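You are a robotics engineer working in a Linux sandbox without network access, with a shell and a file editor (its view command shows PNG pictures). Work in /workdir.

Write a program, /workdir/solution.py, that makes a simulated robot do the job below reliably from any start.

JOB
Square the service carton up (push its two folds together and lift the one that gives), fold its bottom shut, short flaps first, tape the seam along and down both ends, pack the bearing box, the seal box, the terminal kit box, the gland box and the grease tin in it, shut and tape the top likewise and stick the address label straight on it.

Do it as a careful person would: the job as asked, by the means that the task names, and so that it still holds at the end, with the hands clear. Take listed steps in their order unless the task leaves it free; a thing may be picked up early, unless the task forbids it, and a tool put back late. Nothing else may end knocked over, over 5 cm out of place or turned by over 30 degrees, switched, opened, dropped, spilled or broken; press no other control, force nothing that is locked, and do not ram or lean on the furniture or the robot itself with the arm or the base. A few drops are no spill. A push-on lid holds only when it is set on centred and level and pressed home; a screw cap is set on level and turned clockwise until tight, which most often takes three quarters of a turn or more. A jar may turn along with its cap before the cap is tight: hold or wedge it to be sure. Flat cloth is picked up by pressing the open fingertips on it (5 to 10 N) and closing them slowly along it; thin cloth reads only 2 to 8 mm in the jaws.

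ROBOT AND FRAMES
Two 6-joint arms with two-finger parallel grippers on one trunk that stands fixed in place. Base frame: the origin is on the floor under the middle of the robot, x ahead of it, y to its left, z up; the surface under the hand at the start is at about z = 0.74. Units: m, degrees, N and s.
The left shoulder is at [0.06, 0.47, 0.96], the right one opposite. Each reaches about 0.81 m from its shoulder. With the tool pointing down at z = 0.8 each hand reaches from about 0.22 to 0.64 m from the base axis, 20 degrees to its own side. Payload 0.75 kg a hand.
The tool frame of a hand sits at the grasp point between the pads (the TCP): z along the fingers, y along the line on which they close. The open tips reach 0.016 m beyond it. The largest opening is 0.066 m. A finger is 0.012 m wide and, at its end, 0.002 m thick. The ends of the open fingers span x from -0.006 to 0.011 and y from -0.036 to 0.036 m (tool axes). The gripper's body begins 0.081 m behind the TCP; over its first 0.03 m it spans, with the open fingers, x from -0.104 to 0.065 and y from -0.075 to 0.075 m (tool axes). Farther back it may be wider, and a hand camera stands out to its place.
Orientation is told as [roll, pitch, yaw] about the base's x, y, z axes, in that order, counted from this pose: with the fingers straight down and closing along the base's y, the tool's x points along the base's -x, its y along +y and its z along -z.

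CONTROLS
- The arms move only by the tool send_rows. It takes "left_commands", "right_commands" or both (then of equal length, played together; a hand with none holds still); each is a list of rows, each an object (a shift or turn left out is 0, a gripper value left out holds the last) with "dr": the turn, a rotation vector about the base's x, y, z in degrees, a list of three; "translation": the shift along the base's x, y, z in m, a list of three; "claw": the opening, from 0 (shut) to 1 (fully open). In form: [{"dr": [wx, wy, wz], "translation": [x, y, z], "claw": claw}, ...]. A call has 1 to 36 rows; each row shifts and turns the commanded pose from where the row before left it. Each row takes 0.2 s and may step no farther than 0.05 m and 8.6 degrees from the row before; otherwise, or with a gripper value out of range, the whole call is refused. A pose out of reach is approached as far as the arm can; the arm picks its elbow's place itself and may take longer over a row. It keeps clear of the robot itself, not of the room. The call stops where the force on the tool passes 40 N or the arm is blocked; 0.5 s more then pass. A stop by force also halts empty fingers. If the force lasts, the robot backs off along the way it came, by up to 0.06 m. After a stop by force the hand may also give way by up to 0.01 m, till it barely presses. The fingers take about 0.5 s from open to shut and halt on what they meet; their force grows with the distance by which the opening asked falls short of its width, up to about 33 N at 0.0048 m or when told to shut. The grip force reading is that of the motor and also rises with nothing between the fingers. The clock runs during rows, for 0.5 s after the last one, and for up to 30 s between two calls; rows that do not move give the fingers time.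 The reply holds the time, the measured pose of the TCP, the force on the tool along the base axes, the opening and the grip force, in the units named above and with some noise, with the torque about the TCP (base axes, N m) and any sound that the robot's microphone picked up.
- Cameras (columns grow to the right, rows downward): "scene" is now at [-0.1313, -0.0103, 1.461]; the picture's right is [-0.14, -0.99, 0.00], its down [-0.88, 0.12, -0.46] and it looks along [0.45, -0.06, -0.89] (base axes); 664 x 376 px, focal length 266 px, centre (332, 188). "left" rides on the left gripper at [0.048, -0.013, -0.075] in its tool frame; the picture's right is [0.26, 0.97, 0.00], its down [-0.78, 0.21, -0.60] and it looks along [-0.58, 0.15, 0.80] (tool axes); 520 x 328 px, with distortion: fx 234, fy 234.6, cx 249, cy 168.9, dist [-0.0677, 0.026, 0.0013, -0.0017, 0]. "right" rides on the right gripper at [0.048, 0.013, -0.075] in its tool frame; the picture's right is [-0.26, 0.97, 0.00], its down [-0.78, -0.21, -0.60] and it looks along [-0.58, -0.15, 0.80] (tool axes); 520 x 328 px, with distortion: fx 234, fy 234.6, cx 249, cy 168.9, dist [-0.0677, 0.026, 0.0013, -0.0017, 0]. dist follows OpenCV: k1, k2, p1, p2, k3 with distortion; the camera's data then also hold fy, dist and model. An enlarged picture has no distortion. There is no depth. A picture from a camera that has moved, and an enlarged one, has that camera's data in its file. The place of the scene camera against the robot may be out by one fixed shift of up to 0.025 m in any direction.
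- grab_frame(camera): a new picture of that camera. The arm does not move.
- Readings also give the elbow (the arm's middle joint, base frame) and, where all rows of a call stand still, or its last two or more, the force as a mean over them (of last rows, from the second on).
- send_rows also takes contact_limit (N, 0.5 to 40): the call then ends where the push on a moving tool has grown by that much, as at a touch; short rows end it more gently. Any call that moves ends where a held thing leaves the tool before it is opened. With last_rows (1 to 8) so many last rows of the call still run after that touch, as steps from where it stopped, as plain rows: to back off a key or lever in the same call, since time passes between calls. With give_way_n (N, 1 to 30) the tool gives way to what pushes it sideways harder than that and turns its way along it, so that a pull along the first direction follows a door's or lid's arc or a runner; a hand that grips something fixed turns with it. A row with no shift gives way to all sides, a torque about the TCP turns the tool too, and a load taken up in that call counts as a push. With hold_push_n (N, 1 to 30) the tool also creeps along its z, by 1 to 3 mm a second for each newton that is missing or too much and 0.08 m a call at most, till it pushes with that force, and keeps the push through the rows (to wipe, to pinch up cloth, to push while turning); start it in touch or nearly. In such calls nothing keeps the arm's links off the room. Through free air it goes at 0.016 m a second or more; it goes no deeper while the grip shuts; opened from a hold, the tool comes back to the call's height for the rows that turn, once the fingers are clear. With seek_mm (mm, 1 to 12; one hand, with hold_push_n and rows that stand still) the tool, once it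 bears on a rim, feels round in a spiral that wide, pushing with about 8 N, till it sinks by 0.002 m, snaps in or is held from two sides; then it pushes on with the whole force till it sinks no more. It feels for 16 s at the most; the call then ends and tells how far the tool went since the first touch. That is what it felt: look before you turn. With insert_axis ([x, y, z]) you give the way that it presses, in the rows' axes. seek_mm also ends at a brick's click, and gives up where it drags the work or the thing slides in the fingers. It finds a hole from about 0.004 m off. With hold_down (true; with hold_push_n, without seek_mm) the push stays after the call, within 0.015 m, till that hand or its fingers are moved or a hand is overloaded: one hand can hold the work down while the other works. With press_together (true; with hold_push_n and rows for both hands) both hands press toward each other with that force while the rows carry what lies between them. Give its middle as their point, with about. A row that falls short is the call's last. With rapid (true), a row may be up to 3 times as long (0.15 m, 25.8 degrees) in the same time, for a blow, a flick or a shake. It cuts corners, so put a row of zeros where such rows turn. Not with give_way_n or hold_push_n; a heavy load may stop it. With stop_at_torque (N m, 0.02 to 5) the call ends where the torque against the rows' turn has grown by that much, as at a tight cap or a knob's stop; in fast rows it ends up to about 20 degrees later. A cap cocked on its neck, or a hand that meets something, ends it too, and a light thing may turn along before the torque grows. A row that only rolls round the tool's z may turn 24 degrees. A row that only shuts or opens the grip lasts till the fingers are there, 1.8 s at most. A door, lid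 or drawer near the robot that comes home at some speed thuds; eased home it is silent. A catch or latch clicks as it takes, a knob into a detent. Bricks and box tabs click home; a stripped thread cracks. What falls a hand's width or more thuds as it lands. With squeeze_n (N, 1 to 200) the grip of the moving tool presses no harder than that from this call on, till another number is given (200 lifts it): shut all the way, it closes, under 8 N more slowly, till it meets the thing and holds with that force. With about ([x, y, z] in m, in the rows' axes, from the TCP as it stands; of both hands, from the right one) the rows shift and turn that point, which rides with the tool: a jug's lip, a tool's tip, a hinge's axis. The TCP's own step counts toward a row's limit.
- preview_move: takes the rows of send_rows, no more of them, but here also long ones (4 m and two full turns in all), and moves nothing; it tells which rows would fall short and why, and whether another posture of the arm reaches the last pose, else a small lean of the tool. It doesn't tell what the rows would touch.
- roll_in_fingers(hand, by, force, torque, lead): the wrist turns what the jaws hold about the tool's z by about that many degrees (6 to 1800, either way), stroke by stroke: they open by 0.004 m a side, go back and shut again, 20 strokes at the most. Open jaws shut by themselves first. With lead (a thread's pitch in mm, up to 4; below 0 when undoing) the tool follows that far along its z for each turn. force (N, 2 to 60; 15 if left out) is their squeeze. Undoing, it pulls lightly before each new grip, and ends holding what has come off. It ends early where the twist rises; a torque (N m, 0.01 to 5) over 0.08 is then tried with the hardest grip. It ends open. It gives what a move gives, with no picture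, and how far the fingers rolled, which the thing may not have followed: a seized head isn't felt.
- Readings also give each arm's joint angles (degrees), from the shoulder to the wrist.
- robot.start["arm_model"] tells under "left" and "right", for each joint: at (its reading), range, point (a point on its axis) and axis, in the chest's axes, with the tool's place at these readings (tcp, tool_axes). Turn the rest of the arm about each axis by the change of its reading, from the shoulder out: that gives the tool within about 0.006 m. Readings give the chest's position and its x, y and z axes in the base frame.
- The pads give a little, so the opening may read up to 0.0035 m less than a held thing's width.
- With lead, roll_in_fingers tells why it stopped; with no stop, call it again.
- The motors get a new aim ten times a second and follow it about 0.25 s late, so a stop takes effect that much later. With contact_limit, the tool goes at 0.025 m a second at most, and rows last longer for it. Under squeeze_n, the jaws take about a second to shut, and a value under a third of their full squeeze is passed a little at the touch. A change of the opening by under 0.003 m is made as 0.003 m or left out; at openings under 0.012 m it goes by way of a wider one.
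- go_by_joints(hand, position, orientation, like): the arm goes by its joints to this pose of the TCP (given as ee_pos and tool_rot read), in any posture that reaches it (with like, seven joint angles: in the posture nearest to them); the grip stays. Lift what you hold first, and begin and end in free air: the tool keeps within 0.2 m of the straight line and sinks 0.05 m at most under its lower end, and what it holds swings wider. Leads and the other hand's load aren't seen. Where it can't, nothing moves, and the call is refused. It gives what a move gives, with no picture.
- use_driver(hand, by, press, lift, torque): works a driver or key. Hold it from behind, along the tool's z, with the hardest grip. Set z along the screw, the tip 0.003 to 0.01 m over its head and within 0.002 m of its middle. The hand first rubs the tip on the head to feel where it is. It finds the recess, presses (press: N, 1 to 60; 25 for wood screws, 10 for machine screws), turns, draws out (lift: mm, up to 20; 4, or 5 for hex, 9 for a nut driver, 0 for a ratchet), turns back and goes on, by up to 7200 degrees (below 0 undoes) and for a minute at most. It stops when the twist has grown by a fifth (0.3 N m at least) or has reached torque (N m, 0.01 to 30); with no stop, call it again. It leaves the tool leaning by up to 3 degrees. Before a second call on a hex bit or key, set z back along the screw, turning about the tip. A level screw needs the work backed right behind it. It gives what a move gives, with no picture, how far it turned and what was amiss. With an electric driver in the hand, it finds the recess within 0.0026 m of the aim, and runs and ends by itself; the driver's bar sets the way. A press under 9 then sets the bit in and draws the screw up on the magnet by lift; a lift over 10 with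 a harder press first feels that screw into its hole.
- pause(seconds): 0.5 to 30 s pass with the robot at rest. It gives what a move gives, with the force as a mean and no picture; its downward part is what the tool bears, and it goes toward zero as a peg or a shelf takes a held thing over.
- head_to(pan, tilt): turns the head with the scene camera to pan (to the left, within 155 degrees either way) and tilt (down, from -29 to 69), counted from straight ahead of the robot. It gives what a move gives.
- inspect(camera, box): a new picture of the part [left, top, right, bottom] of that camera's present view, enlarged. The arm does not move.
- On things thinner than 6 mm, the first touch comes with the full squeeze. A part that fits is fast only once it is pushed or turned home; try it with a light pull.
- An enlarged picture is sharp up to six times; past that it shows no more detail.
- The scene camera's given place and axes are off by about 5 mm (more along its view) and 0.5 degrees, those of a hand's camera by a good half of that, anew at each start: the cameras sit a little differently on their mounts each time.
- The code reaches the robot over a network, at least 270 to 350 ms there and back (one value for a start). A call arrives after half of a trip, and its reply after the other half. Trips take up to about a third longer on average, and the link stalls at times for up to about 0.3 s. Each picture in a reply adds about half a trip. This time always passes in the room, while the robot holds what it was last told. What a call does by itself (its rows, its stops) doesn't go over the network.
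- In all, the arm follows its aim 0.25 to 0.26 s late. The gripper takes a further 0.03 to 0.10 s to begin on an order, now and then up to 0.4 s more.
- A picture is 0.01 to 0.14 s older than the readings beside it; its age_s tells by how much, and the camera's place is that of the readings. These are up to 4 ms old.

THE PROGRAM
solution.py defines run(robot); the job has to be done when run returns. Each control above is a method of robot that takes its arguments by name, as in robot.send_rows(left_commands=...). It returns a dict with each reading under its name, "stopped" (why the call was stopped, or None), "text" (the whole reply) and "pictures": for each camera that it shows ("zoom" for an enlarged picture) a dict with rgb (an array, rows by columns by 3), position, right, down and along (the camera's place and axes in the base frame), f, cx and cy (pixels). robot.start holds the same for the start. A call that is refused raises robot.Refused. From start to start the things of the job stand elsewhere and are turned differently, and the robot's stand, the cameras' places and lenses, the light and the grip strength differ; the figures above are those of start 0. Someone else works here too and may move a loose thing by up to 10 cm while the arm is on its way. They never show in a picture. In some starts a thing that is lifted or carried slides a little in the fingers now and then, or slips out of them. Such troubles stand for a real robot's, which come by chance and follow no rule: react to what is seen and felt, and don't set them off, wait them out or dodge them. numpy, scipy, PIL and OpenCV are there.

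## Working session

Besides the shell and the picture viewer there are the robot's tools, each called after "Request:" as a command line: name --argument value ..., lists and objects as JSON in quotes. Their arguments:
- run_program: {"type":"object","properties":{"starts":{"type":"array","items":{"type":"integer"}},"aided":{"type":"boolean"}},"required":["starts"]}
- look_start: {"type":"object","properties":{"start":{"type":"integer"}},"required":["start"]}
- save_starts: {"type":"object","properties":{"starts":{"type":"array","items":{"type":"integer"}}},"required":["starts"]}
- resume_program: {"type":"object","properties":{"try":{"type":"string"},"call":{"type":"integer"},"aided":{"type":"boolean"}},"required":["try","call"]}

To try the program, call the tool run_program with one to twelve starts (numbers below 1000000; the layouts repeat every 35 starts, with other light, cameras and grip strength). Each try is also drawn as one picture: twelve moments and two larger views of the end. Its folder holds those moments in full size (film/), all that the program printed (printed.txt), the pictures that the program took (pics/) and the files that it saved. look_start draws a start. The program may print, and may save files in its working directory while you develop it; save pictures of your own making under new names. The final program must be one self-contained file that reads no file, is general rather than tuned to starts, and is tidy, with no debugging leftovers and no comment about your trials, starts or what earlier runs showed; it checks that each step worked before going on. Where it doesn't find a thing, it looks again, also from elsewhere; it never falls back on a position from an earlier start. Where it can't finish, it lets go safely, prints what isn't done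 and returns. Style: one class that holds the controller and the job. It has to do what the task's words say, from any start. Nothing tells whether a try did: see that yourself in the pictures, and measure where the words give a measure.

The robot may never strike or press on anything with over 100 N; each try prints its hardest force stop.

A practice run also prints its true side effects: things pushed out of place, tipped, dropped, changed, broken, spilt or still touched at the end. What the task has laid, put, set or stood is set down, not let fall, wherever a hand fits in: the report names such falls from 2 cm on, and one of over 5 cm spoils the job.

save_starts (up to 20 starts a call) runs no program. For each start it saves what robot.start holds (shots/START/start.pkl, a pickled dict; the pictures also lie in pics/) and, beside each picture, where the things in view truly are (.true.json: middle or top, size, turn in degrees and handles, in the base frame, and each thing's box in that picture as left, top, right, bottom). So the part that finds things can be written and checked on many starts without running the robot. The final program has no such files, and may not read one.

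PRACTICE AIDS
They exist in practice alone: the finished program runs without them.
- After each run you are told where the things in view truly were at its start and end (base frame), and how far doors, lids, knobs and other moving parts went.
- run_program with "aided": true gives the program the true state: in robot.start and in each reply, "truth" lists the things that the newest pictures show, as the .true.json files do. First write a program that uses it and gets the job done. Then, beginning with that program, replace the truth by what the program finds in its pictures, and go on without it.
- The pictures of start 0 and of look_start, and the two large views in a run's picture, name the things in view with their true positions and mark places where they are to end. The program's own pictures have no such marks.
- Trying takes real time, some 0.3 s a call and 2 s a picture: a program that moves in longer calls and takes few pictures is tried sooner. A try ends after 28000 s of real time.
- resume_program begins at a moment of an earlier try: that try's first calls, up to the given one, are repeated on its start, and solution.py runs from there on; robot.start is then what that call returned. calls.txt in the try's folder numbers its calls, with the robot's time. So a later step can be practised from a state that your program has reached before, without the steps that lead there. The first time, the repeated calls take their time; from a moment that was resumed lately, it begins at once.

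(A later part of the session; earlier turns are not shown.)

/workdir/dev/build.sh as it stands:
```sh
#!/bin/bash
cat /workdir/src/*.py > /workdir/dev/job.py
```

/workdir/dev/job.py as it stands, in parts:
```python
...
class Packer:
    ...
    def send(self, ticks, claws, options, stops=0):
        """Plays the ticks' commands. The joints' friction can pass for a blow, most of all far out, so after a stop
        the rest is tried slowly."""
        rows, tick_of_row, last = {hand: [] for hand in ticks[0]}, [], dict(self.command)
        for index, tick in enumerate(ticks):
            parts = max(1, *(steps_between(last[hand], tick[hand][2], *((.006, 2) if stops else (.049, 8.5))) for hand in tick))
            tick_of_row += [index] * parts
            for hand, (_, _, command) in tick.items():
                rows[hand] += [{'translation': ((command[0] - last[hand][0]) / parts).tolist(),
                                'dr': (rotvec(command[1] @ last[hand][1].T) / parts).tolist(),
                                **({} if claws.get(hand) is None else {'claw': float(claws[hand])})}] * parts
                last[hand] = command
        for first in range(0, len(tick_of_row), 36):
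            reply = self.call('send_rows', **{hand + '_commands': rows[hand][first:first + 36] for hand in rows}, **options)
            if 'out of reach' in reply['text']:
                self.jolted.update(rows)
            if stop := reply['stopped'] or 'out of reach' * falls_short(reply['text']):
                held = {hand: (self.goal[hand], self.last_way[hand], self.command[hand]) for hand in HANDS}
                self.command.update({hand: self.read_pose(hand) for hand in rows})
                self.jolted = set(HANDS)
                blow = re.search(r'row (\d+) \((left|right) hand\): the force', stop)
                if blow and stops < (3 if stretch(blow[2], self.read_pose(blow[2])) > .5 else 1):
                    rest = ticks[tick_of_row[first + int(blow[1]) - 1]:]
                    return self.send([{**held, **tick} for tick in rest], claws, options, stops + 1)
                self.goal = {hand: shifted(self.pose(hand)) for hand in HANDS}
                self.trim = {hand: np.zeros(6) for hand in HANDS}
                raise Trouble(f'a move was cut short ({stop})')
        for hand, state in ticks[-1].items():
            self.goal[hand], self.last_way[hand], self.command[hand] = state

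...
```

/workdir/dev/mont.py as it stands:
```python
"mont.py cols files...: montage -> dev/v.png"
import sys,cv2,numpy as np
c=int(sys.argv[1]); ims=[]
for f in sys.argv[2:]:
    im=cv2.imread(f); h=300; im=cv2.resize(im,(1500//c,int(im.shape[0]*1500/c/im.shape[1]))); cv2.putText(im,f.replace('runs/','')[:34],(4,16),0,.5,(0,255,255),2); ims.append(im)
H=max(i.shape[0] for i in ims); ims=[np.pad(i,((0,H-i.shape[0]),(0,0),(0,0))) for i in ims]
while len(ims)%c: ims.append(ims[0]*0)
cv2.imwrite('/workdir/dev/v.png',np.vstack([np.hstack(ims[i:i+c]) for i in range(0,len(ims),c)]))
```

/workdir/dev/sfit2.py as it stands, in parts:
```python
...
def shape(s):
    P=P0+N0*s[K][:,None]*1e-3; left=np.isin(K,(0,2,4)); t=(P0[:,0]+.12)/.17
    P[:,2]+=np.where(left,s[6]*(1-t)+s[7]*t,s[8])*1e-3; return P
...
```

View /workdir/dev/v.png

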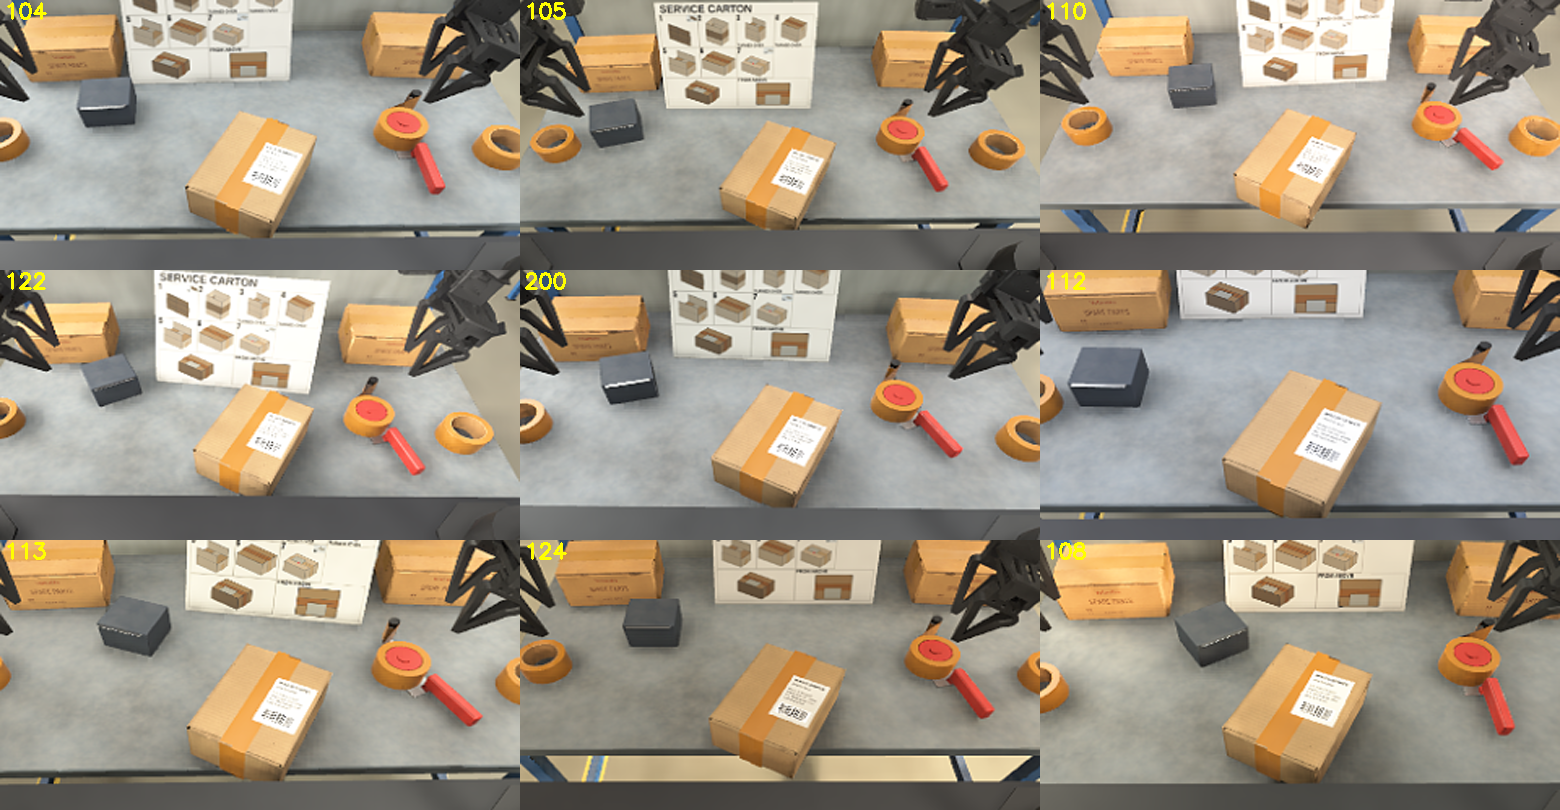

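View /workdir/runs/130_start108/film.png

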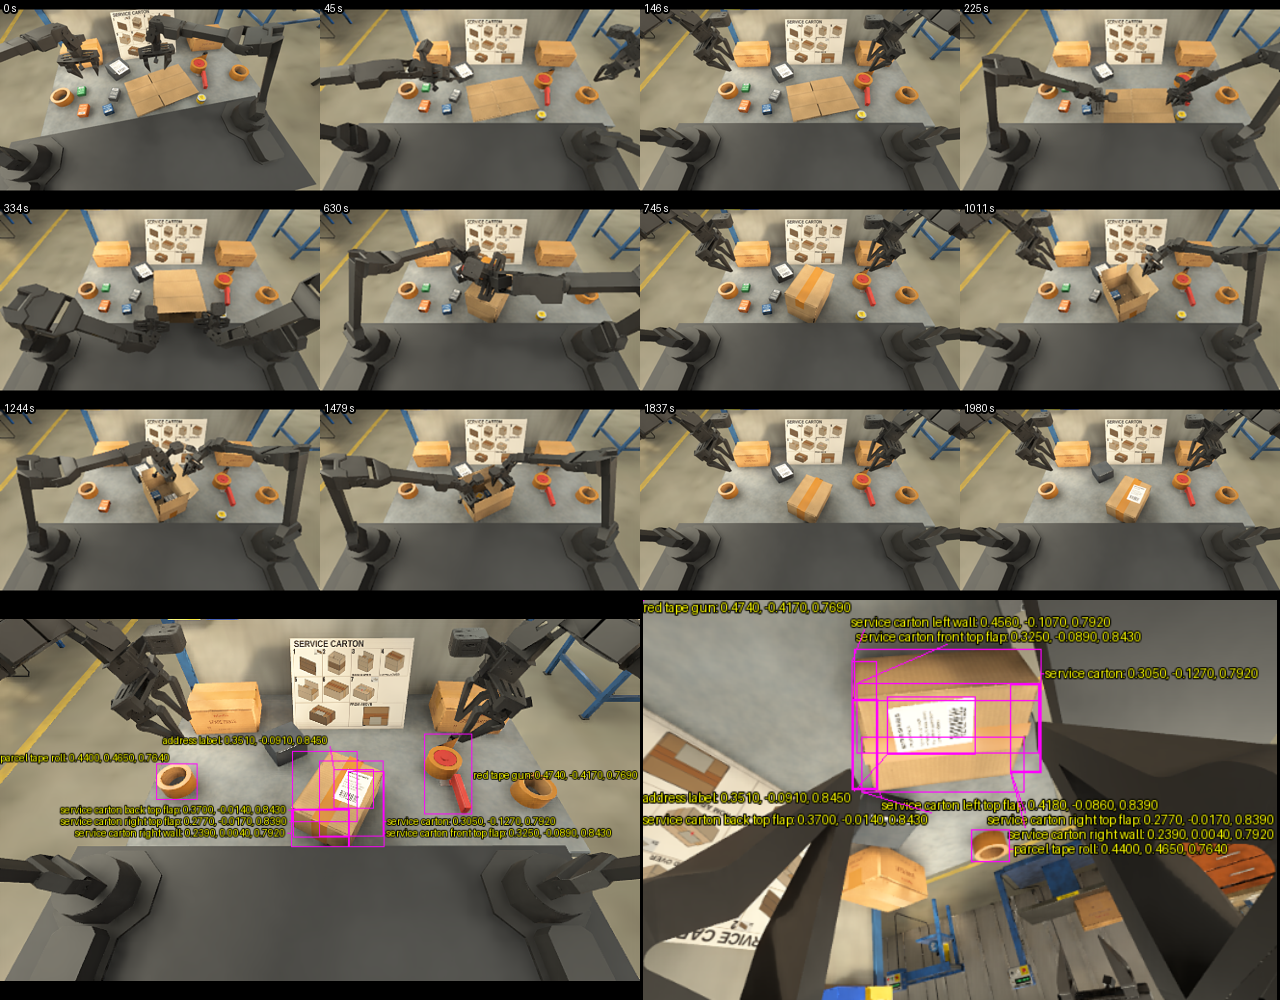

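Request:
run_program --starts '[106,107,116,121,125]'

```text
start 106: the program ran to its end; ended at 2321 s after 1115 calls; force stops 0; side effects: none; picture: runs/131_start106/film.png
truly, at the start (base frame, m): service carton middle [0.436, -0.015, 0.742], turned -88.0 degrees; bearing box middle [0.27, 0.386, 0.757], turned 71.0 degrees; service carton inside top [0.391, -0.016, 0.828], turned -88.0 degrees; seal box middle [0.282, 0.243, 0.752], turned 47.0 degrees; terminal kit box middle [0.392, 0.251, 0.758], turned 99.0 degrees; gland box middle [0.41, 0.327, 0.756], turned -100.0 degrees; grease tin middle [0.256, -0.391, 0.758], turned -98.0 degrees; address label middle [0.508, 0.214, 0.815], turned -101.0 degrees; service carton front bottom flap middle [0.342, -0.018, 0.742], turned to 0.0 degrees (shut 90.0, open 0.0); service carton left bottom flap middle [0.345, 0.017, 0.749], turned to 0.0 degrees (shut 90.0, open 0.0); service carton back bottom flap middle [0.348, -0.188, 0.752], turned to 0.0 degrees (shut 90.0, open 0.0); service carton left wall middle [0.435, 0.02, 0.749], turned to 2.0 degrees (shut 90.0, open 0.0); service carton back wall middle [0.442, -0.185, 0.752], turned to 178.0 degrees (shut 90.0, open 0.0); parcel tape roll middle [0.44, 0.465, 0.764], turned -90.0 degrees; label feeder middle [0.534, 0.209, 0.777], turned -101.0 degrees; service carton left top flap middle [0.525, 0.023, 0.749], turned to 0.0 degrees (shut 90.0, open 0.0)
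truly, at the end (base frame, m): service carton middle [0.314, -0.139, 0.792], turned 155.0 degrees; address label middle [0.333, -0.098, 0.845], turned -116.0 degrees; service carton front top flap middle [0.333, -0.1, 0.843], turned to 90.2 degrees (shut 90.0, open 0.0); service carton left top flap middle [0.424, -0.094, 0.839], turned to 89.9 degrees (shut 90.0, open 0.0); service carton right top flap middle [0.282, -0.028, 0.839], turned to 89.9 degrees (shut 90.0, open 0.0); service carton back top flap middle [0.373, -0.023, 0.843], turned to 89.9 degrees (shut 90.0, open 0.0); service carton left wall middle [0.463, -0.114, 0.792], turned to 91.0 degrees (shut 90.0, open 0.0); service carton right wall middle [0.243, -0.009, 0.792], turned to 91.0 degrees (shut 90.0, open 0.0); service carton back wall middle [0.392, 0.017, 0.792], turned to 89.0 degrees (shut 90.0, open 0.0); red tape gun middle [0.475, -0.401, 0.769], turned 32.0 degrees; label feeder middle [0.534, 0.209, 0.777], turned -101.0 degrees; parcel tape roll middle [0.44, 0.465, 0.764], turned -90.0 degrees
truly, parts that move: service carton front bottom flap turns from 90 (shut) to 0 (open) degrees: 0 at the start, -0.3 to 90.4 on the way, 90 at the end; service carton left bottom flap turns from 90 (shut) to 0 (open) degrees: 0 at the start, -38.4 to 151.7 on the way, 89.7 at the end; service carton back bottom flap turns from 90 (shut) to 0 (open) degrees: 0 at the start, 0 to 90.4 on the way, 89.9 at the end; service carton left wall turns from 90 (shut) to 0 (open) degrees: 2 at the start, 2 to 135 on the way, 91 at the end; service carton back wall turns from 90 (shut) to 0 (open) degrees: 178 at the start, 45 to 178 on the way, 89 at the end; service carton left top flap turns from 90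 (shut) to 0 (open) degrees: 0 at the start, 0 to 131.7 on the way, 89.9 at the end; service carton front top flap turns from 90 (shut) to 0 (open) degrees: 0 at the start, -72.8 to 90.3 on the way, 90.2 at the end; service carton back top flap turns from 90 (shut) to 0 (open) degrees: 0 at the start, -27.8 to 90.3 on the way, 89.9 at the end
Trying to pick up the gland box: the gland box is not where it was.
Trying to tape the top: the tape has a gap.
The carton is packed, taped and labelled.

start 107: the program ran to its end; ended at 2137 s after 1016 calls; force stops 0; side effects: none; picture: runs/131_start107/film.png
truly, at the start (base frame, m): service carton middle [0.465, 0.095, 0.742], turned -104.0 degrees; bearing box middle [0.321, 0.499, 0.757], turned -175.0 degrees; service carton inside top [0.422, 0.106, 0.828], turned -104.0 degrees; seal box middle [0.508, 0.298, 0.752], turned 95.0 degrees; terminal kit box middle [0.341, 0.29, 0.758], turned -121.0 degrees; gland box middle [0.439, 0.484, 0.756], turned -119.0 degrees; grease tin middle [0.361, -0.211, 0.758], turned -87.0 degrees; address label middle [0.608, 0.398, 0.815], turned -107.0 degrees; service carton back bottom flap middle [0.332, -0.047, 0.752], turned to 0.0 degrees (shut 90.0, open 0.0); service carton back wall middle [0.423, -0.07, 0.752], turned to 178.0 degrees (shut 90.0, open 0.0); service carton front bottom flap middle [0.374, 0.118, 0.742], turned to 0.0 degrees (shut 90.0, open 0.0); label feeder middle [0.632, 0.39, 0.777], turned -107.0 degrees; service carton left bottom flap middle [0.386, 0.151, 0.749], turned to 0.0 degrees (shut 90.0, open 0.0); parcel tape roll middle [0.49, 0.615, 0.764], turned -90.0 degrees; service carton left wall middle [0.474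, 0.129, 0.749], turned to 2.0 degrees (shut 90.0, open 0.0); service carton back top flap middle [0.514, -0.093, 0.752], turned to 0.0 degrees (shut 90.0, open 0.0)
truly, at the end (base frame, m): service carton middle [0.315, -0.132, 0.792], turned 153.0 degrees; address label middle [0.335, -0.096, 0.845], turned -117.0 degrees; service carton front top flap middle [0.334, -0.094, 0.843], turned to 90.2 degrees (shut 90.0, open 0.0); service carton left top flap middle [0.428, -0.091, 0.839], turned to 89.9 degrees (shut 90.0, open 0.0); service carton right top flap middle [0.286, -0.022, 0.839], turned to 89.9 degrees (shut 90.0, open 0.0); service carton back top flap middle [0.379, -0.019, 0.843], turned to 89.9 degrees (shut 90.0, open 0.0); service carton left wall middle [0.465, -0.112, 0.792], turned to 92.1 degrees (shut 90.0, open 0.0); red tape gun middle [0.473, -0.306, 0.769], turned 9.0 degrees; service carton front bottom flap middle [0.334, -0.094, 0.742], turned to 90.0 degrees (shut 90.0, open 0.0); service carton back wall middle [0.399, 0.019, 0.792], turned to 87.9 degrees (shut 90.0, open 0.0); service carton right wall middle [0.248, -0.001, 0.792], turned to 92.1 degrees (shut 90.0, open 0.0)
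truly, parts that move: service carton back bottom flap turns from 90 (shut) to 0 (open) degrees: 0 at the start, 0 to 90.4 on the way, 90 at the end; service carton back wall turns from 90 (shut) to 0 (open) degrees: 178 at the start, 45 to 178 on the way, 87.9 at the end; service carton front bottom flap turns from 90 (shut) to 0 (open) degrees: 0 at the start, -0.1 to 90.3 on the way, 90 at the end; service carton left bottom flap turns from 90 (shut) to 0 (open) degrees: 0 at the start, -39.5 to 151.7 on the way, 89.7 at the end; service carton left wall turns from 90 (shut) to 0 (open) degrees: 2 at the start, 2 to 135 on the way, 92.1 at the end; service carton back top flap turns from 90 (shut) to 0 (open) degrees: 0 at the start, -28.9 to 90.3 on the way, 89.9 at the end; service carton front top flap turns from 90 (shut) to 0 (open) degrees: 0 at the start, -73 to 90.3 on the way, 90.2 at the end; service carton left top flap turns from 90 (shut) to 0 (open) degrees: 0 at the start, 0 to 131.6 on the way, 89.9 at the end
Trying to pick up the grease tin: the grease tin is not where it was.
The carton is packed, taped and labelled.

start 116: the program ran to its end; ended at 2169 s after 1034 calls; force stops 0; side effects: none; picture: runs/131_start116/film.png
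truly, at the start (base frame, m): service carton middle [0.34, -0.015, 0.742], turned -90.0 degrees; bearing box middle [0.23, 0.175, 0.757], turned -86.0 degrees; service carton inside top [0.295, -0.015, 0.828], turned -90.0 degrees; seal box middle [0.324, 0.357, 0.752], turned -162.0 degrees; terminal kit box middle [0.376, 0.165, 0.758], turned -170.0 degrees; gland box middle [0.255, 0.261, 0.756], turned -92.0 degrees; grease tin middle [0.22, -0.37, 0.758], turned -90.0 degrees; address label middle [0.49, 0.23, 0.815], turned -90.0 degrees; service carton left wall middle [0.34, 0.02, 0.749], turned to 2.0 degrees (shut 90.0, open 0.0); service carton left top flap middle [0.43, 0.02, 0.749], turned to 0.0 degrees (shut 90.0, open 0.0); service carton front top flap middle [0.434, -0.015, 0.742], turned to 0.0 degrees (shut 90.0, open 0.0); service carton left bottom flap middle [0.25, 0.02, 0.749], turned to 0.0 degrees (shut 90.0, open 0.0); service carton front bottom flap middle [0.246, -0.015, 0.742], turned to 0.0 degrees (shut 90.0, open 0.0); service carton back wall middle [0.34, -0.185, 0.752], turned to 178.0 degrees (shut 90.0, open 0.0); label feeder middle [0.516, 0.23, 0.777], turned -90.0 degrees; service carton back top flap middle [0.434, -0.185, 0.752], turned to 0.0 degrees (shut 90.0, open 0.0)
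truly, at the end (base frame, m): service carton middle [0.311, -0.137, 0.792], turned 153.0 degrees; address label middle [0.332, -0.1, 0.845], turned -117.0 degrees; service carton front top flap middle [0.33, -0.098, 0.843], turned to 90.2 degrees (shut 90.0, open 0.0); service carton left top flap middle [0.422, -0.095, 0.839], turned to 89.9 degrees (shut 90.0, open 0.0); service carton right top flap middle [0.281, -0.026, 0.839], turned to 89.9 degrees (shut 90.0, open 0.0); service carton back top flap middle [0.372, -0.022, 0.843], turned to 89.8 degrees (shut 90.0, open 0.0); service carton left wall middle [0.46, -0.115, 0.792], turned to 91.1 degrees (shut 90.0, open 0.0); red tape gun middle [0.362, -0.436, 0.769], turned 11.0 degrees; label feeder middle [0.516, 0.23, 0.777], turned -90.0 degrees; service carton right wall middle [0.242, -0.005, 0.792], turned to 91.1 degrees (shut 90.0, open 0.0); service carton back wall middle [0.392, 0.017, 0.792], turned to 88.9 degrees (shut 90.0, open 0.0); parcel tape roll middle [0.39, 0.465, 0.764], turned -90.0 degrees
truly, parts that move: service carton left wall turns from 90 (shut) to 0 (open) degrees: 2 at the start, 2 to 135 on the way, 91.1 at the end; service carton left top flap turns from 90 (shut) to 0 (open) degrees: 0 at the start, 0 to 131.6 on the way, 89.9 at the end; service carton front top flap turns from 90 (shut) to 0 (open) degrees: 0 at the start, -73.2 to 90.3 on the way, 90.2 at the end; service carton left bottom flap turns from 90 (shut) to 0 (open) degrees: 0 at the start, -39.5 to 151.9 on the way, 89.7 at the end; service carton front bottom flap turns from 90 (shut) to 0 (open) degrees: 0 at the start, -0.4 to 90.4 on the way, 90 at the end; service carton back wall turns from 90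 (shut) to 0 (open) degrees: 178 at the start, 45 to 178 on the way, 88.9 at the end; service carton back top flap turns from 90 (shut) to 0 (open) degrees: 0 at the start, -28.8 to 90.3 on the way, 89.8 at the end; service carton back bottom flap turns from 90 (shut) to 0 (open) degrees: 0 at the start, 0 to 90.3 on the way, 90 at the end
The carton is packed, taped and labelled.

start 121: the program ran to its end; ended at 2122 s after 1009 calls; force stops 0; side effects: none; picture: runs/131_start121/film.png
truly, at the start (base frame, m): bearing box middle [0.336, 0.121, 0.757], turned -9.0 degrees; service carton inside top [0.445, -0.065, 0.828], turned -90.0 degrees; seal box middle [0.593, 0.292, 0.752], turned -4.0 degrees; terminal kit box middle [0.491, 0.163, 0.758], turned -69.0 degrees; gland box middle [0.385, 0.31, 0.756], turned 14.0 degrees; grease tin middle [0.37, -0.42, 0.758], turned -90.0 degrees; address label middle [0.64, 0.18, 0.815], turned -90.0 degrees; service carton front bottom flap middle [0.396, -0.065, 0.742], turned to 0.0 degrees (shut 90.0, open 0.0); service carton left bottom flap middle [0.4, -0.03, 0.749], turned to 0.0 degrees (shut 90.0, open 0.0); service carton back bottom flap middle [0.396, -0.235, 0.752], turned to 0.0 degrees (shut 90.0, open 0.0); service carton left wall middle [0.49, -0.03, 0.749], turned to 2.0 degrees (shut 90.0, open 0.0); service carton back wall middle [0.49, -0.235, 0.752], turned to 178.0 degrees (shut 90.0, open 0.0); service carton left top flap middle [0.58, -0.03, 0.749], turned to 0.0 degrees (shut 90.0, open 0.0); service carton front top flap middle [0.584, -0.065, 0.742], turned to 0.0 degrees (shut 90.0, open 0.0); service carton back top flap middle [0.584, -0.235, 0.752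], turned to 0.0 degrees (shut 90.0, open 0.0)
truly, at the end (base frame, m): service carton middle [0.336, -0.142, 0.792], turned 152.0 degrees; address label middle [0.357, -0.104, 0.845], turned -119.0 degrees; service carton front top flap middle [0.356, -0.104, 0.843], turned to 90.3 degrees (shut 90.0, open 0.0); service carton left top flap middle [0.448, -0.102, 0.839], turned to 90.0 degrees (shut 90.0, open 0.0); service carton right top flap middle [0.308, -0.03, 0.839], turned to 90.0 degrees (shut 90.0, open 0.0); service carton back top flap middle [0.4, -0.028, 0.843], turned to 89.9 degrees (shut 90.0, open 0.0); service carton left wall middle [0.486, -0.123, 0.792], turned to 91.1 degrees (shut 90.0, open 0.0); service carton right wall middle [0.27, -0.009, 0.792], turned to 91.1 degrees (shut 90.0, open 0.0); service carton back wall middle [0.42, 0.01, 0.792], turned to 88.9 degrees (shut 90.0, open 0.0)
truly, parts that move: service carton front bottom flap turns from 90 (shut) to 0 (open) degrees: 0 at the start, -0.6 to 90.3 on the way, 90 at the end; service carton left bottom flap turns from 90 (shut) to 0 (open) degrees: 0 at the start, -41.4 to 150.8 on the way, 89.7 at the end; service carton back bottom flap turns from 90 (shut) to 0 (open) degrees: 0 at the start, 0 to 90.3 on the way, 90 at the end; service carton left wall turns from 90 (shut) to 0 (open) degrees: 2 at the start, 2 to 135 on the way, 91.1 at the end; service carton back wall turns from 90 (shut) to 0 (open) degrees: 178 at the start, 45 to 178 on the way, 88.9 at the end; service carton left top flap turns from 90 (shut) to 0 (open) degrees: 0 at the start, 0 to 131.7 on the way, 90 at the end; service carton front top flap turns from 90 (shut) to 0 (open) degrees: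 0 at the start, -73.5 to 90.3 on the way, 90.3 at the end; service carton back top flap turns from 90 (shut) to 0 (open) degrees: 0 at the start, -29.3 to 90.3 on the way, 89.9 at the end
The carton is packed, taped and labelled.

start 125: the program ran to its end; ended at 946 s after 449 calls; force stops 0; side effects: none; picture: runs/131_start125/film.png
truly, at the start (base frame, m): service carton middle [0.355, -0.041, 0.742], turned -84.0 degrees; bearing box middle [0.331, 0.234, 0.757], turned 73.0 degrees; service carton inside top [0.311, -0.045, 0.828], turned -84.0 degrees; seal box middle [0.432, 0.267, 0.752], turned 83.0 degrees; terminal kit box middle [0.429, 0.152, 0.758], turned 171.0 degrees; gland box middle [0.322, 0.403, 0.756], turned -18.0 degrees; grease tin middle [0.255, -0.371, 0.758], turned -88.0 degrees; address label middle [0.557, 0.189, 0.815], turned -82.0 degrees; service carton left bottom flap middle [0.262, -0.015, 0.749], turned to 0.0 degrees (shut 90.0, open 0.0); service carton front bottom flap middle [0.262, -0.051, 0.742], turned to 0.0 degrees (shut 90.0, open 0.0); service carton left wall middle [0.351, -0.006, 0.749], turned to 2.0 degrees (shut 90.0, open 0.0); service carton back bottom flap middle [0.279, -0.22, 0.752], turned to 0.0 degrees (shut 90.0, open 0.0); service carton left top flap middle [0.441, 0.003, 0.749], turned to 0.0 degrees (shut 90.0, open 0.0); service carton back wall middle [0.373, -0.21, 0.752], turned to 178.0 degrees (shut 90.0, open 0.0); service carton front top flap middle [0.448, -0.031, 0.742], turned to 0.0 degrees (shut 90.0, open 0.0); label feeder middle [0.583, 0.193, 0.777], turned -82.0 degrees
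truly, at the end (base frame, m): service carton middle [0.441, -0.027, 0.863], turned 49.0 degrees; bearing box middle [0.331, 0.234, 0.757], turned 73.0 degrees; service carton inside top [0.531, 0.008, 0.867], turned 49.0 degrees; seal box middle [0.434, 0.273, 0.752], turned 93.0 degrees; terminal kit box middle [0.481, 0.225, 0.758], turned 142.0 degrees; gland box middle [0.322, 0.403, 0.756], turned -18.0 degrees; grease tin middle [0.255, -0.371, 0.758], turned -88.0 degrees; address label middle [0.558, 0.191, 0.826], turned -82.0 degrees; service carton left top flap middle [0.428, 0.094, 0.984], turned to 1.5 degrees (shut 90.0, open 0.0); service carton left wall middle [0.495, 0.034, 0.985], turned to 87.8 degrees (shut 90.0, open 0.0); service carton back top flap middle [0.484, 0.164, 0.864], turned to 2.1 degrees (shut 90.0, open 0.0); service carton front top flap middle [0.371, 0.036, 0.863], turned to 1.5 degrees (shut 90.0, open 0.0); service carton back wall middle [0.556, 0.103, 0.864], turned to 92.2 degrees (shut 90.0, open 0.0); service carton front bottom flap middle [0.507, -0.028, 0.865], turned to 90.0 degrees (shut 90.0, open 0.0); service carton right top flap middle [0.434, 0.101, 0.743], turned to 1.1 degrees (shut 90.0, open 0.0); service carton back bottom flap middle [0.565, 0.037, 0.862], turned to 89.9 degrees (shut 90.0, open 0.0)
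truly, parts that move: service carton left bottom flap turns from 90 (shut) to 0 (open) degrees: 0 at the start, -38.3 to 151.8 on the way, 90.2 at the end; service carton front bottom flap turns from 90 (shut) to 0 (open) degrees: 0 at the start, -0.7 to 90.4 on the way, 90 at the end; service carton left wall turns from 90 (shut) to 0 (open) degrees: 2 at the start, 2 to 135 on the way, 87.8 at the end; service carton back bottom flap turns from 90 (shut) to 0 (open) degrees: 0 at the start, 0 to 90.4 on the way, 89.9 at the end; service carton left top flap turns from 90 (shut) to 0 (open) degrees: 0 at the start, 0 to 1.6 on the way, 1.5 at the end; service carton back wall turns from 90 (shut) to 0 (open) degrees: 178 at the start, 45 to 178 on the way, 92.2 at the end; service carton front top flap turns from 90 (shut) to 0 (open) degrees: 0 at the start, -0.5 to 8.8 on the way, 1.5 at the end; service carton back top flap turns from 90 (shut) to 0 (open) degrees: 0 at the start, -1 to 4.1 on the way, 2.1 at the end
Trying to stand it on its bottom: a flap is not in the fingers.
Trying to stand it on its bottom: a flap is not in the fingers.
Trying to stand it on its bottom: a flap is not in the fingers.
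Trying to stand it on its bottom: a pose is out of reach.
Not done: stand it on its bottom; open it; pack the bearing box; pack the seal box; pack the terminal kit box; pack the gland box; pack the grease tin; bend the front flap up again; fold the short top flaps; turn the carton back; fold the long top flaps; tape the top; stick the label on
```

```bash
cd /workdir; python3 - <<'E'
import cv2,numpy as np,glob
ims=[]
for r in ['131_start106','131_start107','131_start116','131_start121']:
    f=sorted(glob.glob(f'runs/{r}/film/*.png'))[-1]; im=cv2.imread(f); h,w=im.shape[:2]
    c=cv2.resize(im[int(h*.2):int(h*.66),int(w*.28):int(w*.78)],(640,332),interpolation=cv2.INTER_CUBIC)
    cv2.putText(c,r[9:],(4,18),0,.7,(0,255,255),2); ims.append(c)
cv2.imwrite('dev/v.png',np.vstack([np.hstack(ims[i:i+2]) for i in (0,2)]))
P=sorted(glob.glob('runs/131_start125/pics/*.png'),key=lambda f:int(f.split('/')[-1].split('_')[0]))
print([p.split('/')[-1][:-4] for p in P[-45:]])
E
awk '$1>=345' runs/131_start125/calls.txt | sed 's/ s / /;s/send_rows/r/' | tr '\n' ';'
```

```text
['276_scene', '277_zoom', '280_right', '292_right', '295_right', '306_right', '320_right', '335_right', '340_right', '357_right', '373_scene', '374_zoom', '376_zoom', '377_left', '378_right', '379_zoom', '381_right', '384_zoom', '386_zoom', '387_scene', '388_zoom', '411_zoom', '412_left', '413_right', '432_zoom', '433_left', '434_right', '435_scene', '436_zoom', '437_left', '438_right', '456_zoom', '458_left', '459_right', '460_scene', '461_zoom', '462_left', '463_right', '481_zoom', '482_left', '483_right', '485_scene', '486_zoom', '487_left', '488_right']
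345 732.8 inspect;346 738.5 r;347 740.8 r;348 742.0 r;349 743.2 r;350 746.0 r;351 749.2 r;352 752.3 r;353 753.5 r;354 755.4 r;355 758.8 r;356 763.0 r;357 765.2 r;358 766.4 r;359 767.7 r;360 770.4 r;361 773.6 r;362 780.3 r;363 782.3 r;364 784.2 r;365 787.5 r;366 791.7 r;367 792.1 inspect;368 792.6 grab_frame;369 793.1 grab_frame;370 800.1 r;371 801.6 r;372 802.8 r;373 804.1 r;374 806.1 r;375 807.4 r;376 808.6 r;377 811.2 r;378 813.1 r;379 814.8 r;380 817.4 r;381 823.2 r;382 825.1 r;383 826.7 r;384 829.2 r;385 834.8 r;386 836.0 r;387 836.4 inspect;388 836.9 grab_frame;389 837.4 grab_frame;390 838.1 grab_frame;391 838.7 inspect;392 839.2 grab_frame;393 839.7 grab_frame;394 846.9 r;395 848.3 r;396 849.6 r;397 850.9 r;398 852.9 r;399 854.1 r;400 855.4 r;401 857.6 r;402 859.9 r;403 861.5 r;404 863.9 r;405 869.5 r;406 871.4 r;407 873.0 r;408 875.4 r;409 880.9 r;410 882.1 r;411 882.5 inspect;412 883.1 grab_frame;413 883.5 grab_frame;414 884.4 grab_frame;415 885.0 inspect;416 885.4 grab_frame;417 885.9 grab_frame;418 894.1 r;419 895.5 r;420 896.8 r;421 898.0 r;422 900.0 r;423 901.2 r;424 902.5 r;425 904.8 r;426 906.6 r;427 908.2 r;428 910.7 r;429 917.0 r;430 918.8 r;431 920.4 r;432 923.1 r;433 928.6 r;434 929.9 r;435 930.1 inspect;436 930.6 grab_frame;437 931.1 grab_frame;438 931.9 grab_frame;439 932.5 inspect;440 933.0 grab_frame;441 933.5 grab_frame;442 935.8 r;443 937.5 r;444 938.7 r;445 939.9 r;446 941.7 r;447 943.4 r;448 944.6 r;449 945.8 r;
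```

View /workdir/dev/v.png

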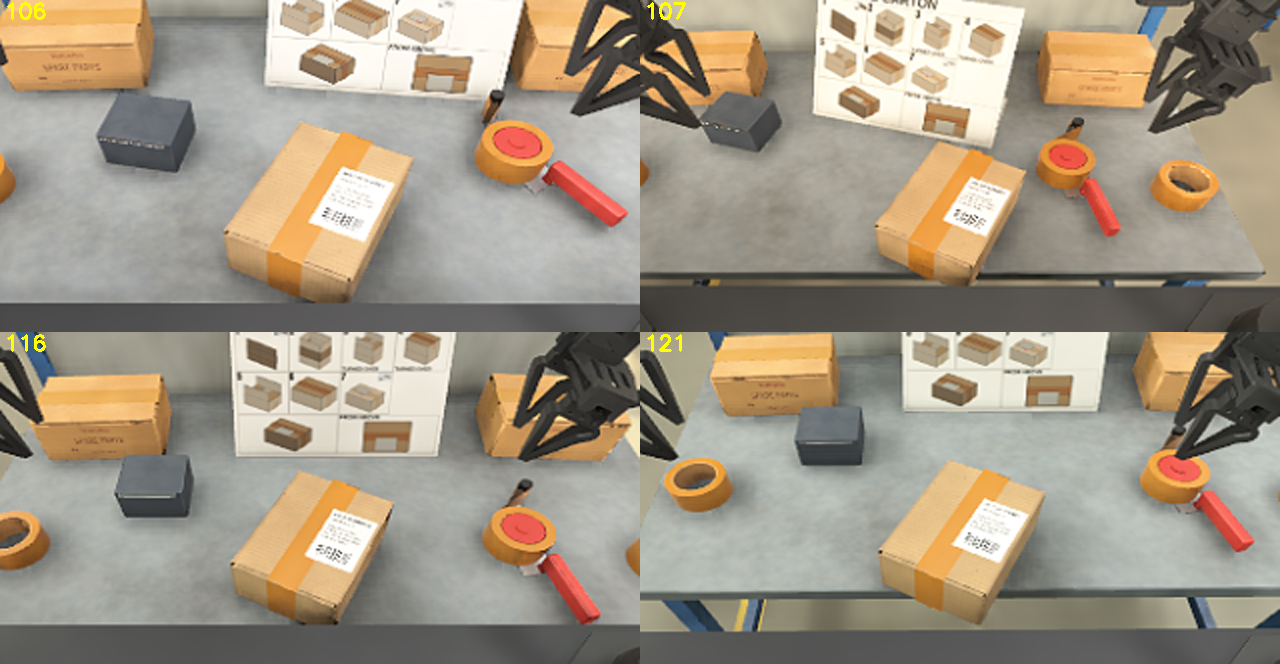

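View /workdir/runs/131_start125/film.png

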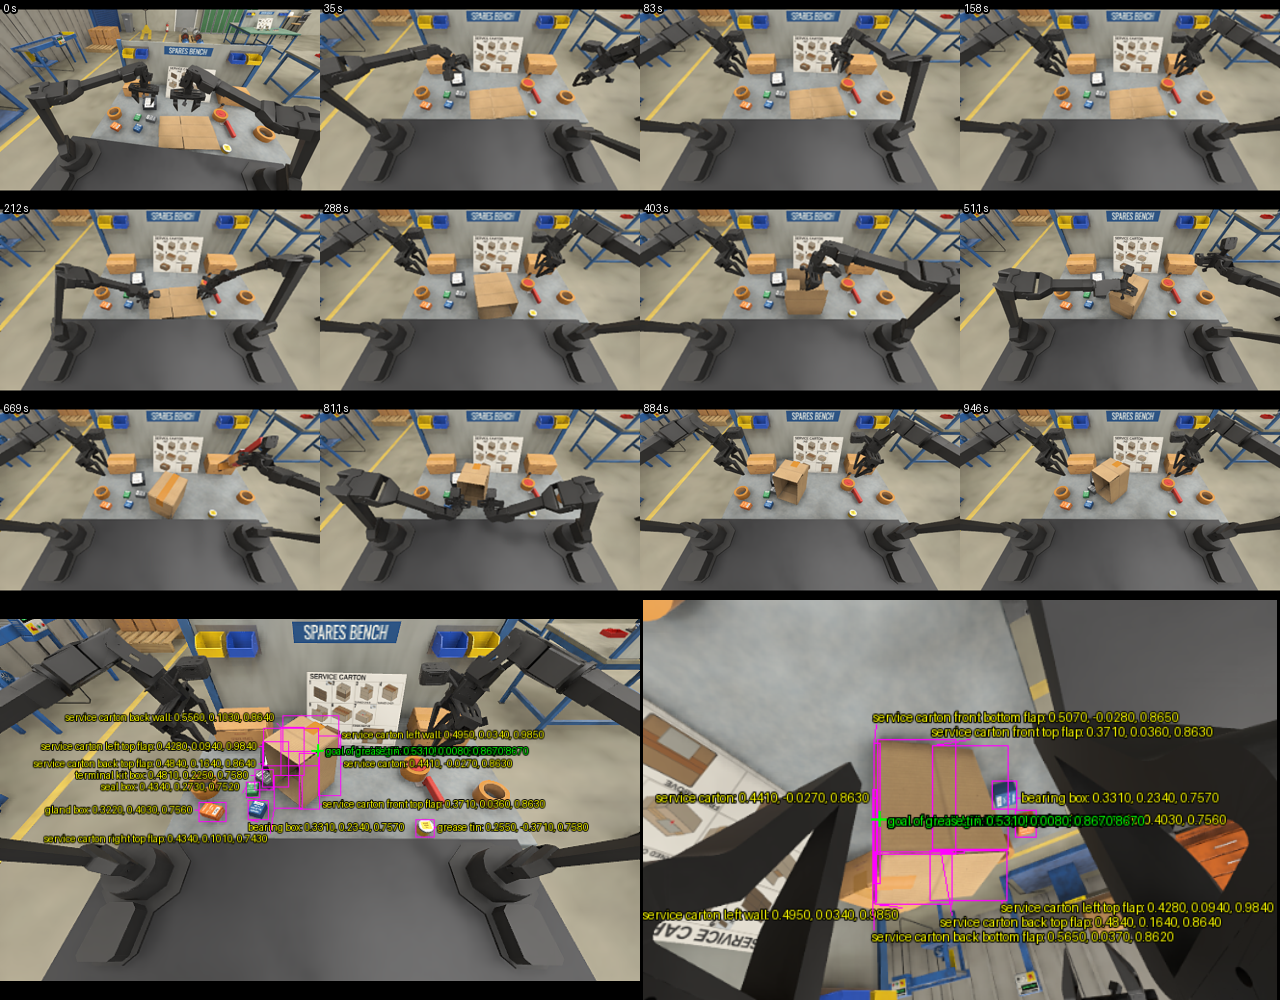

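```bash
cd /workdir && P=runs/131_start125/pics && python3 dev/mont.py 3 $P/411_zoom.png $P/412_left.png $P/413_right.png $P/432_zoom.png $P/433_left.png $P/434_right.png; python3 dev/go.py -l 14
```

```text
(no output)
```

View /workdir/dev/v.png

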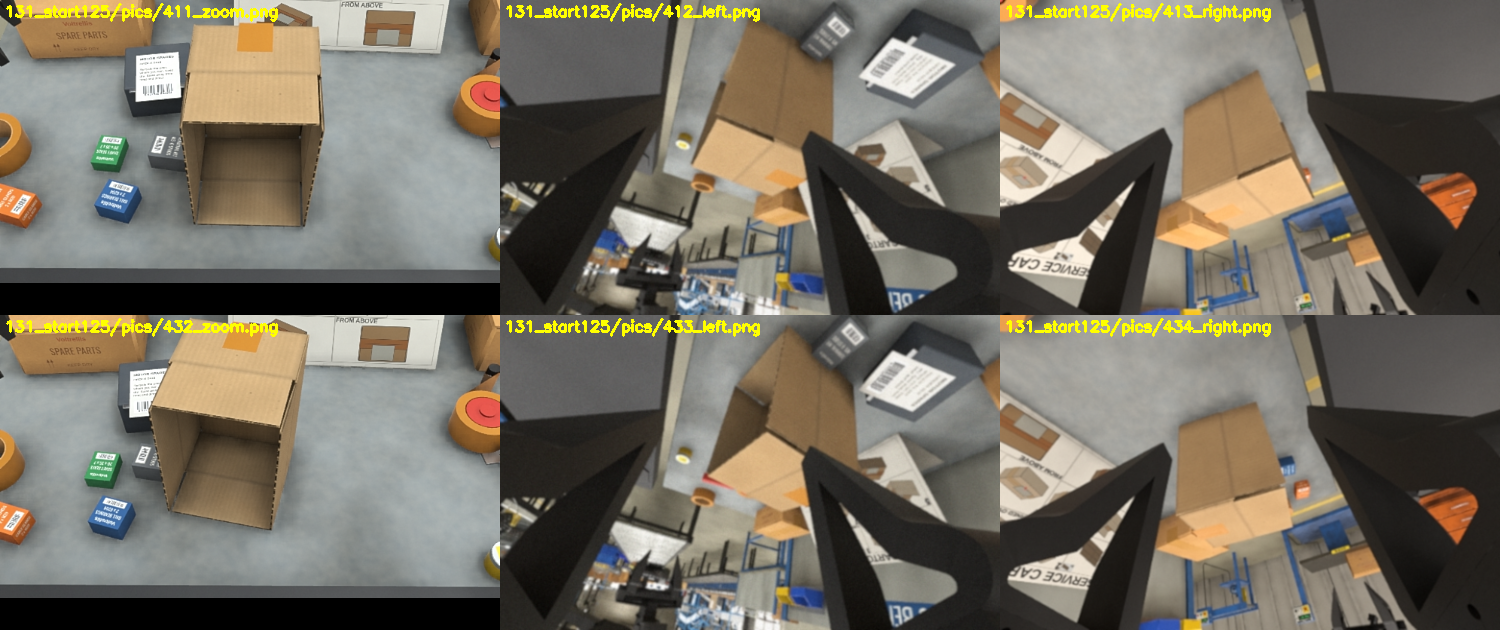

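Request:
run_program --starts '[125]' --aided true

```text
start 125: the program ran to its end; ended at 840 s after 424 calls; force stops 0; side effects: none; picture: runs/132_start125/film.png
truly, at the start (base frame, m): service carton middle [0.355, -0.041, 0.742], turned -84.0 degrees; bearing box middle [0.331, 0.234, 0.757], turned 73.0 degrees; service carton inside top [0.311, -0.045, 0.828], turned -84.0 degrees; seal box middle [0.432, 0.267, 0.752], turned 83.0 degrees; terminal kit box middle [0.429, 0.152, 0.758], turned 171.0 degrees; gland box middle [0.322, 0.403, 0.756], turned -18.0 degrees; grease tin middle [0.255, -0.371, 0.758], turned -88.0 degrees; address label middle [0.557, 0.189, 0.815], turned -82.0 degrees; service carton left bottom flap middle [0.262, -0.015, 0.749], turned to 0.0 degrees (shut 90.0, open 0.0); service carton front bottom flap middle [0.262, -0.051, 0.742], turned to 0.0 degrees (shut 90.0, open 0.0); service carton left wall middle [0.351, -0.006, 0.749], turned to 2.0 degrees (shut 90.0, open 0.0); service carton back bottom flap middle [0.279, -0.22, 0.752], turned to 0.0 degrees (shut 90.0, open 0.0); service carton left top flap middle [0.441, 0.003, 0.749], turned to 0.0 degrees (shut 90.0, open 0.0); service carton back wall middle [0.373, -0.21, 0.752], turned to 178.0 degrees (shut 90.0, open 0.0); service carton front top flap middle [0.448, -0.031, 0.742], turned to 0.0 degrees (shut 90.0, open 0.0); label feeder middle [0.583, 0.193, 0.777], turned -82.0 degrees
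truly, at the end (base frame, m): service carton middle [0.345, -0.134, 0.792], turned 179.0 degrees; bearing box middle [0.331, 0.234, 0.757], turned 73.0 degrees; service carton inside top [0.346, -0.047, 0.748], turned 179.0 degrees; seal box middle [0.432, 0.267, 0.752], turned 83.0 degrees; terminal kit box middle [0.429, 0.154, 0.758], turned 172.0 degrees; gland box middle [0.322, 0.403, 0.756], turned -18.0 degrees; grease tin middle [0.255, -0.371, 0.758], turned -88.0 degrees; address label middle [0.557, 0.189, 0.815], turned -82.0 degrees; service carton front top flap middle [0.345, -0.143, 0.885], turned to -13.0 degrees (shut 90.0, open 0.0); service carton back top flap middle [0.342, 0.05, 0.885], turned to -12.8 degrees (shut 90.0, open 0.0); service carton right top flap middle [0.222, -0.045, 0.882], turned to 0.2 degrees (shut 90.0, open 0.0); service carton left top flap middle [0.465, -0.048, 0.882], turned to 0.0 degrees (shut 90.0, open 0.0); service carton right wall middle [0.221, -0.045, 0.792], turned to 88.1 degrees (shut 90.0, open 0.0); service carton back wall middle [0.342, 0.04, 0.792], turned to 91.9 degrees (shut 90.0, open 0.0); service carton front bottom flap middle [0.345, -0.09, 0.742], turned to 90.1 degrees (shut 90.0, open 0.0); service carton left wall middle [0.465, -0.048, 0.792], turned to 88.1 degrees (shut 90.0, open 0.0)
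truly, parts that move: service carton left bottom flap turns from 90 (shut) to 0 (open) degrees: 0 at the start, -39.2 to 151.8 on the way, 90.8 at the end; service carton front bottom flap turns from 90 (shut) to 0 (open) degrees: 0 at the start, -0.8 to 90.4 on the way, 90.1 at the end; service carton left wall turns from 90 (shut) to 0 (open) degrees: 2 at the start, 2 to 135 on the way, 88.1 at the end; service carton back bottom flap turns from 90 (shut) to 0 (open) degrees: 0 at the start, 0 to 90.4 on the way, 90.1 at the end; service carton left top flap turns from 90 (shut) to 0 (open) degrees: 0 at the start, 0 to 0 on the way, 0 at the end; service carton back wall turns from 90 (shut) to 0 (open) degrees: 178 at the start, 45 to 178 on the way, 91.9 at the end; service carton front top flap turns from 90 (shut) to 0 (open) degrees: 0 at the start, -29.4 to 1.7 on the way, -13 at the end; service carton back top flap turns from 90 (shut) to 0 (open) degrees: 0 at the start, -28.5 to 3.4 on the way, -12.8 at the end
END 15
```

```bash
cd /workdir && cp dev/final_v5.py solution.py; R=$(ls -d runs/*_start125 | tail -1); sed -n '/STEP 13/,$p' $R/dbg.txt | grep -v seen | cut -c1-250; ls $R | grep fit_ | tail -6; grep -n "def lying_carton" -A16 src/00_head.py
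```

```text
[367] STEP 13 lay_on_end t 722.2
[373] tape gun [640m -442m 9.8] 615m 960m | [496m -413m 769m 10 0]
[373] roll at 20m [147m 145m 143m 141m 139m 141m 143m 145m 147m 110m 98m 139m]
[380] lifted | lag -6 -2 -4; 0 -1 -3; | [352m 22m 934m -2 90] bb=90 bt=1 fb=90 lb=92 rb=92 rw=88
[384] down | lag -5 -1 -6; -1 -0 -3; | [352m 20m 922m -1000m 89] bb=90 bt=1 fb=90 lb=92 rb=92 rw=88
[392] lifted | lag 0 0 -3; -2 0 -4; | [413m 19m 987m 0 89] bb=90 fb=90 lb=92 rb=92 rw=88
[396] down | lag -2 3 -6; -5 2 -3; | [474m 18m 868m 93 90] bb=90 fb=90 lb=91 rb=91 rw=88
[401] carton [384m 21m -90.5] [391m 471m 617m] | [472m 18m 866m 89 88] bb=90 fb=90 lb=91 rb=91 rw=88
[405] carton [384m 21m -90.5] [422m 457m 617m] | [472m 18m 866m 89 88] bb=90 fb=90 lb=91 rb=91 rw=88
[405] tipped 471m
[405] STEP 14 stand_on_bottom t 799.8
[405] leans left:68 right:68
[414] gripped 3m 2m | lag -3 -1 -1; -0 1 1; | [472m 18m 866m 89 88] bb=90 bt=-3 fb=90 lb=91 rb=91 rw=88
[417] stood 3m 3m | lag 4 4 -1; 1 -4 -0; | [342m -50m 770m 180 90] bb=90 bt=-28 fb=90 ft=-28 lb=91 rb=91 rw=88
[424] carton [340m -47m -458m 503m 1.9 -14.1 -12.2] [640m 734m 862m] | [346m -47m 748m 179 90] bb=90 bt=-13 fb=90 ft=-13 lb=91 rb=91 rw=88
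[424] tipped 734m
[424] END t 838.8
fit_0359_tape.png
fit_0363_carton.png
fit_0373_tape.png
fit_0401_carton.png
fit_0405_carton.png
fit_0424_carton.png
235:def lying_carton(half, slant=0.):
236-    part = block((-half[0], half[0]), (-half[1], half[1]), (0, 2 * half[2]))
237-    return [part + np.outer(part[:, 2] * np.radians(slant), X)]
238-
239-
240-def standing_carton(rim, flaps):
241-    """The carton with its upper flaps (at -u, +u, -w, +w) folded in by these angles from upright."""
242-    shape = [block((-.124, .124), (-.089, .089), (0, rim - .002))]
243-    for wall, angle in zip((-X, X, -Y, Y), flaps):
244-        half = np.where(wall, .002, HALF_CARTON - .005)
245-        flap = block((-half[0], half[0]), (-half[1], half[1]), (0, FLAP))
246-        shape.append(flap @ spin(np.cross(wall, Z) * angle).T + crease(wall, rim))
247-    return shape
248-
249-
250-def crease(wall, rim):
251-    return wall * HALF_CARTON + Z * (rim - .004 * abs(wall[0]))
```

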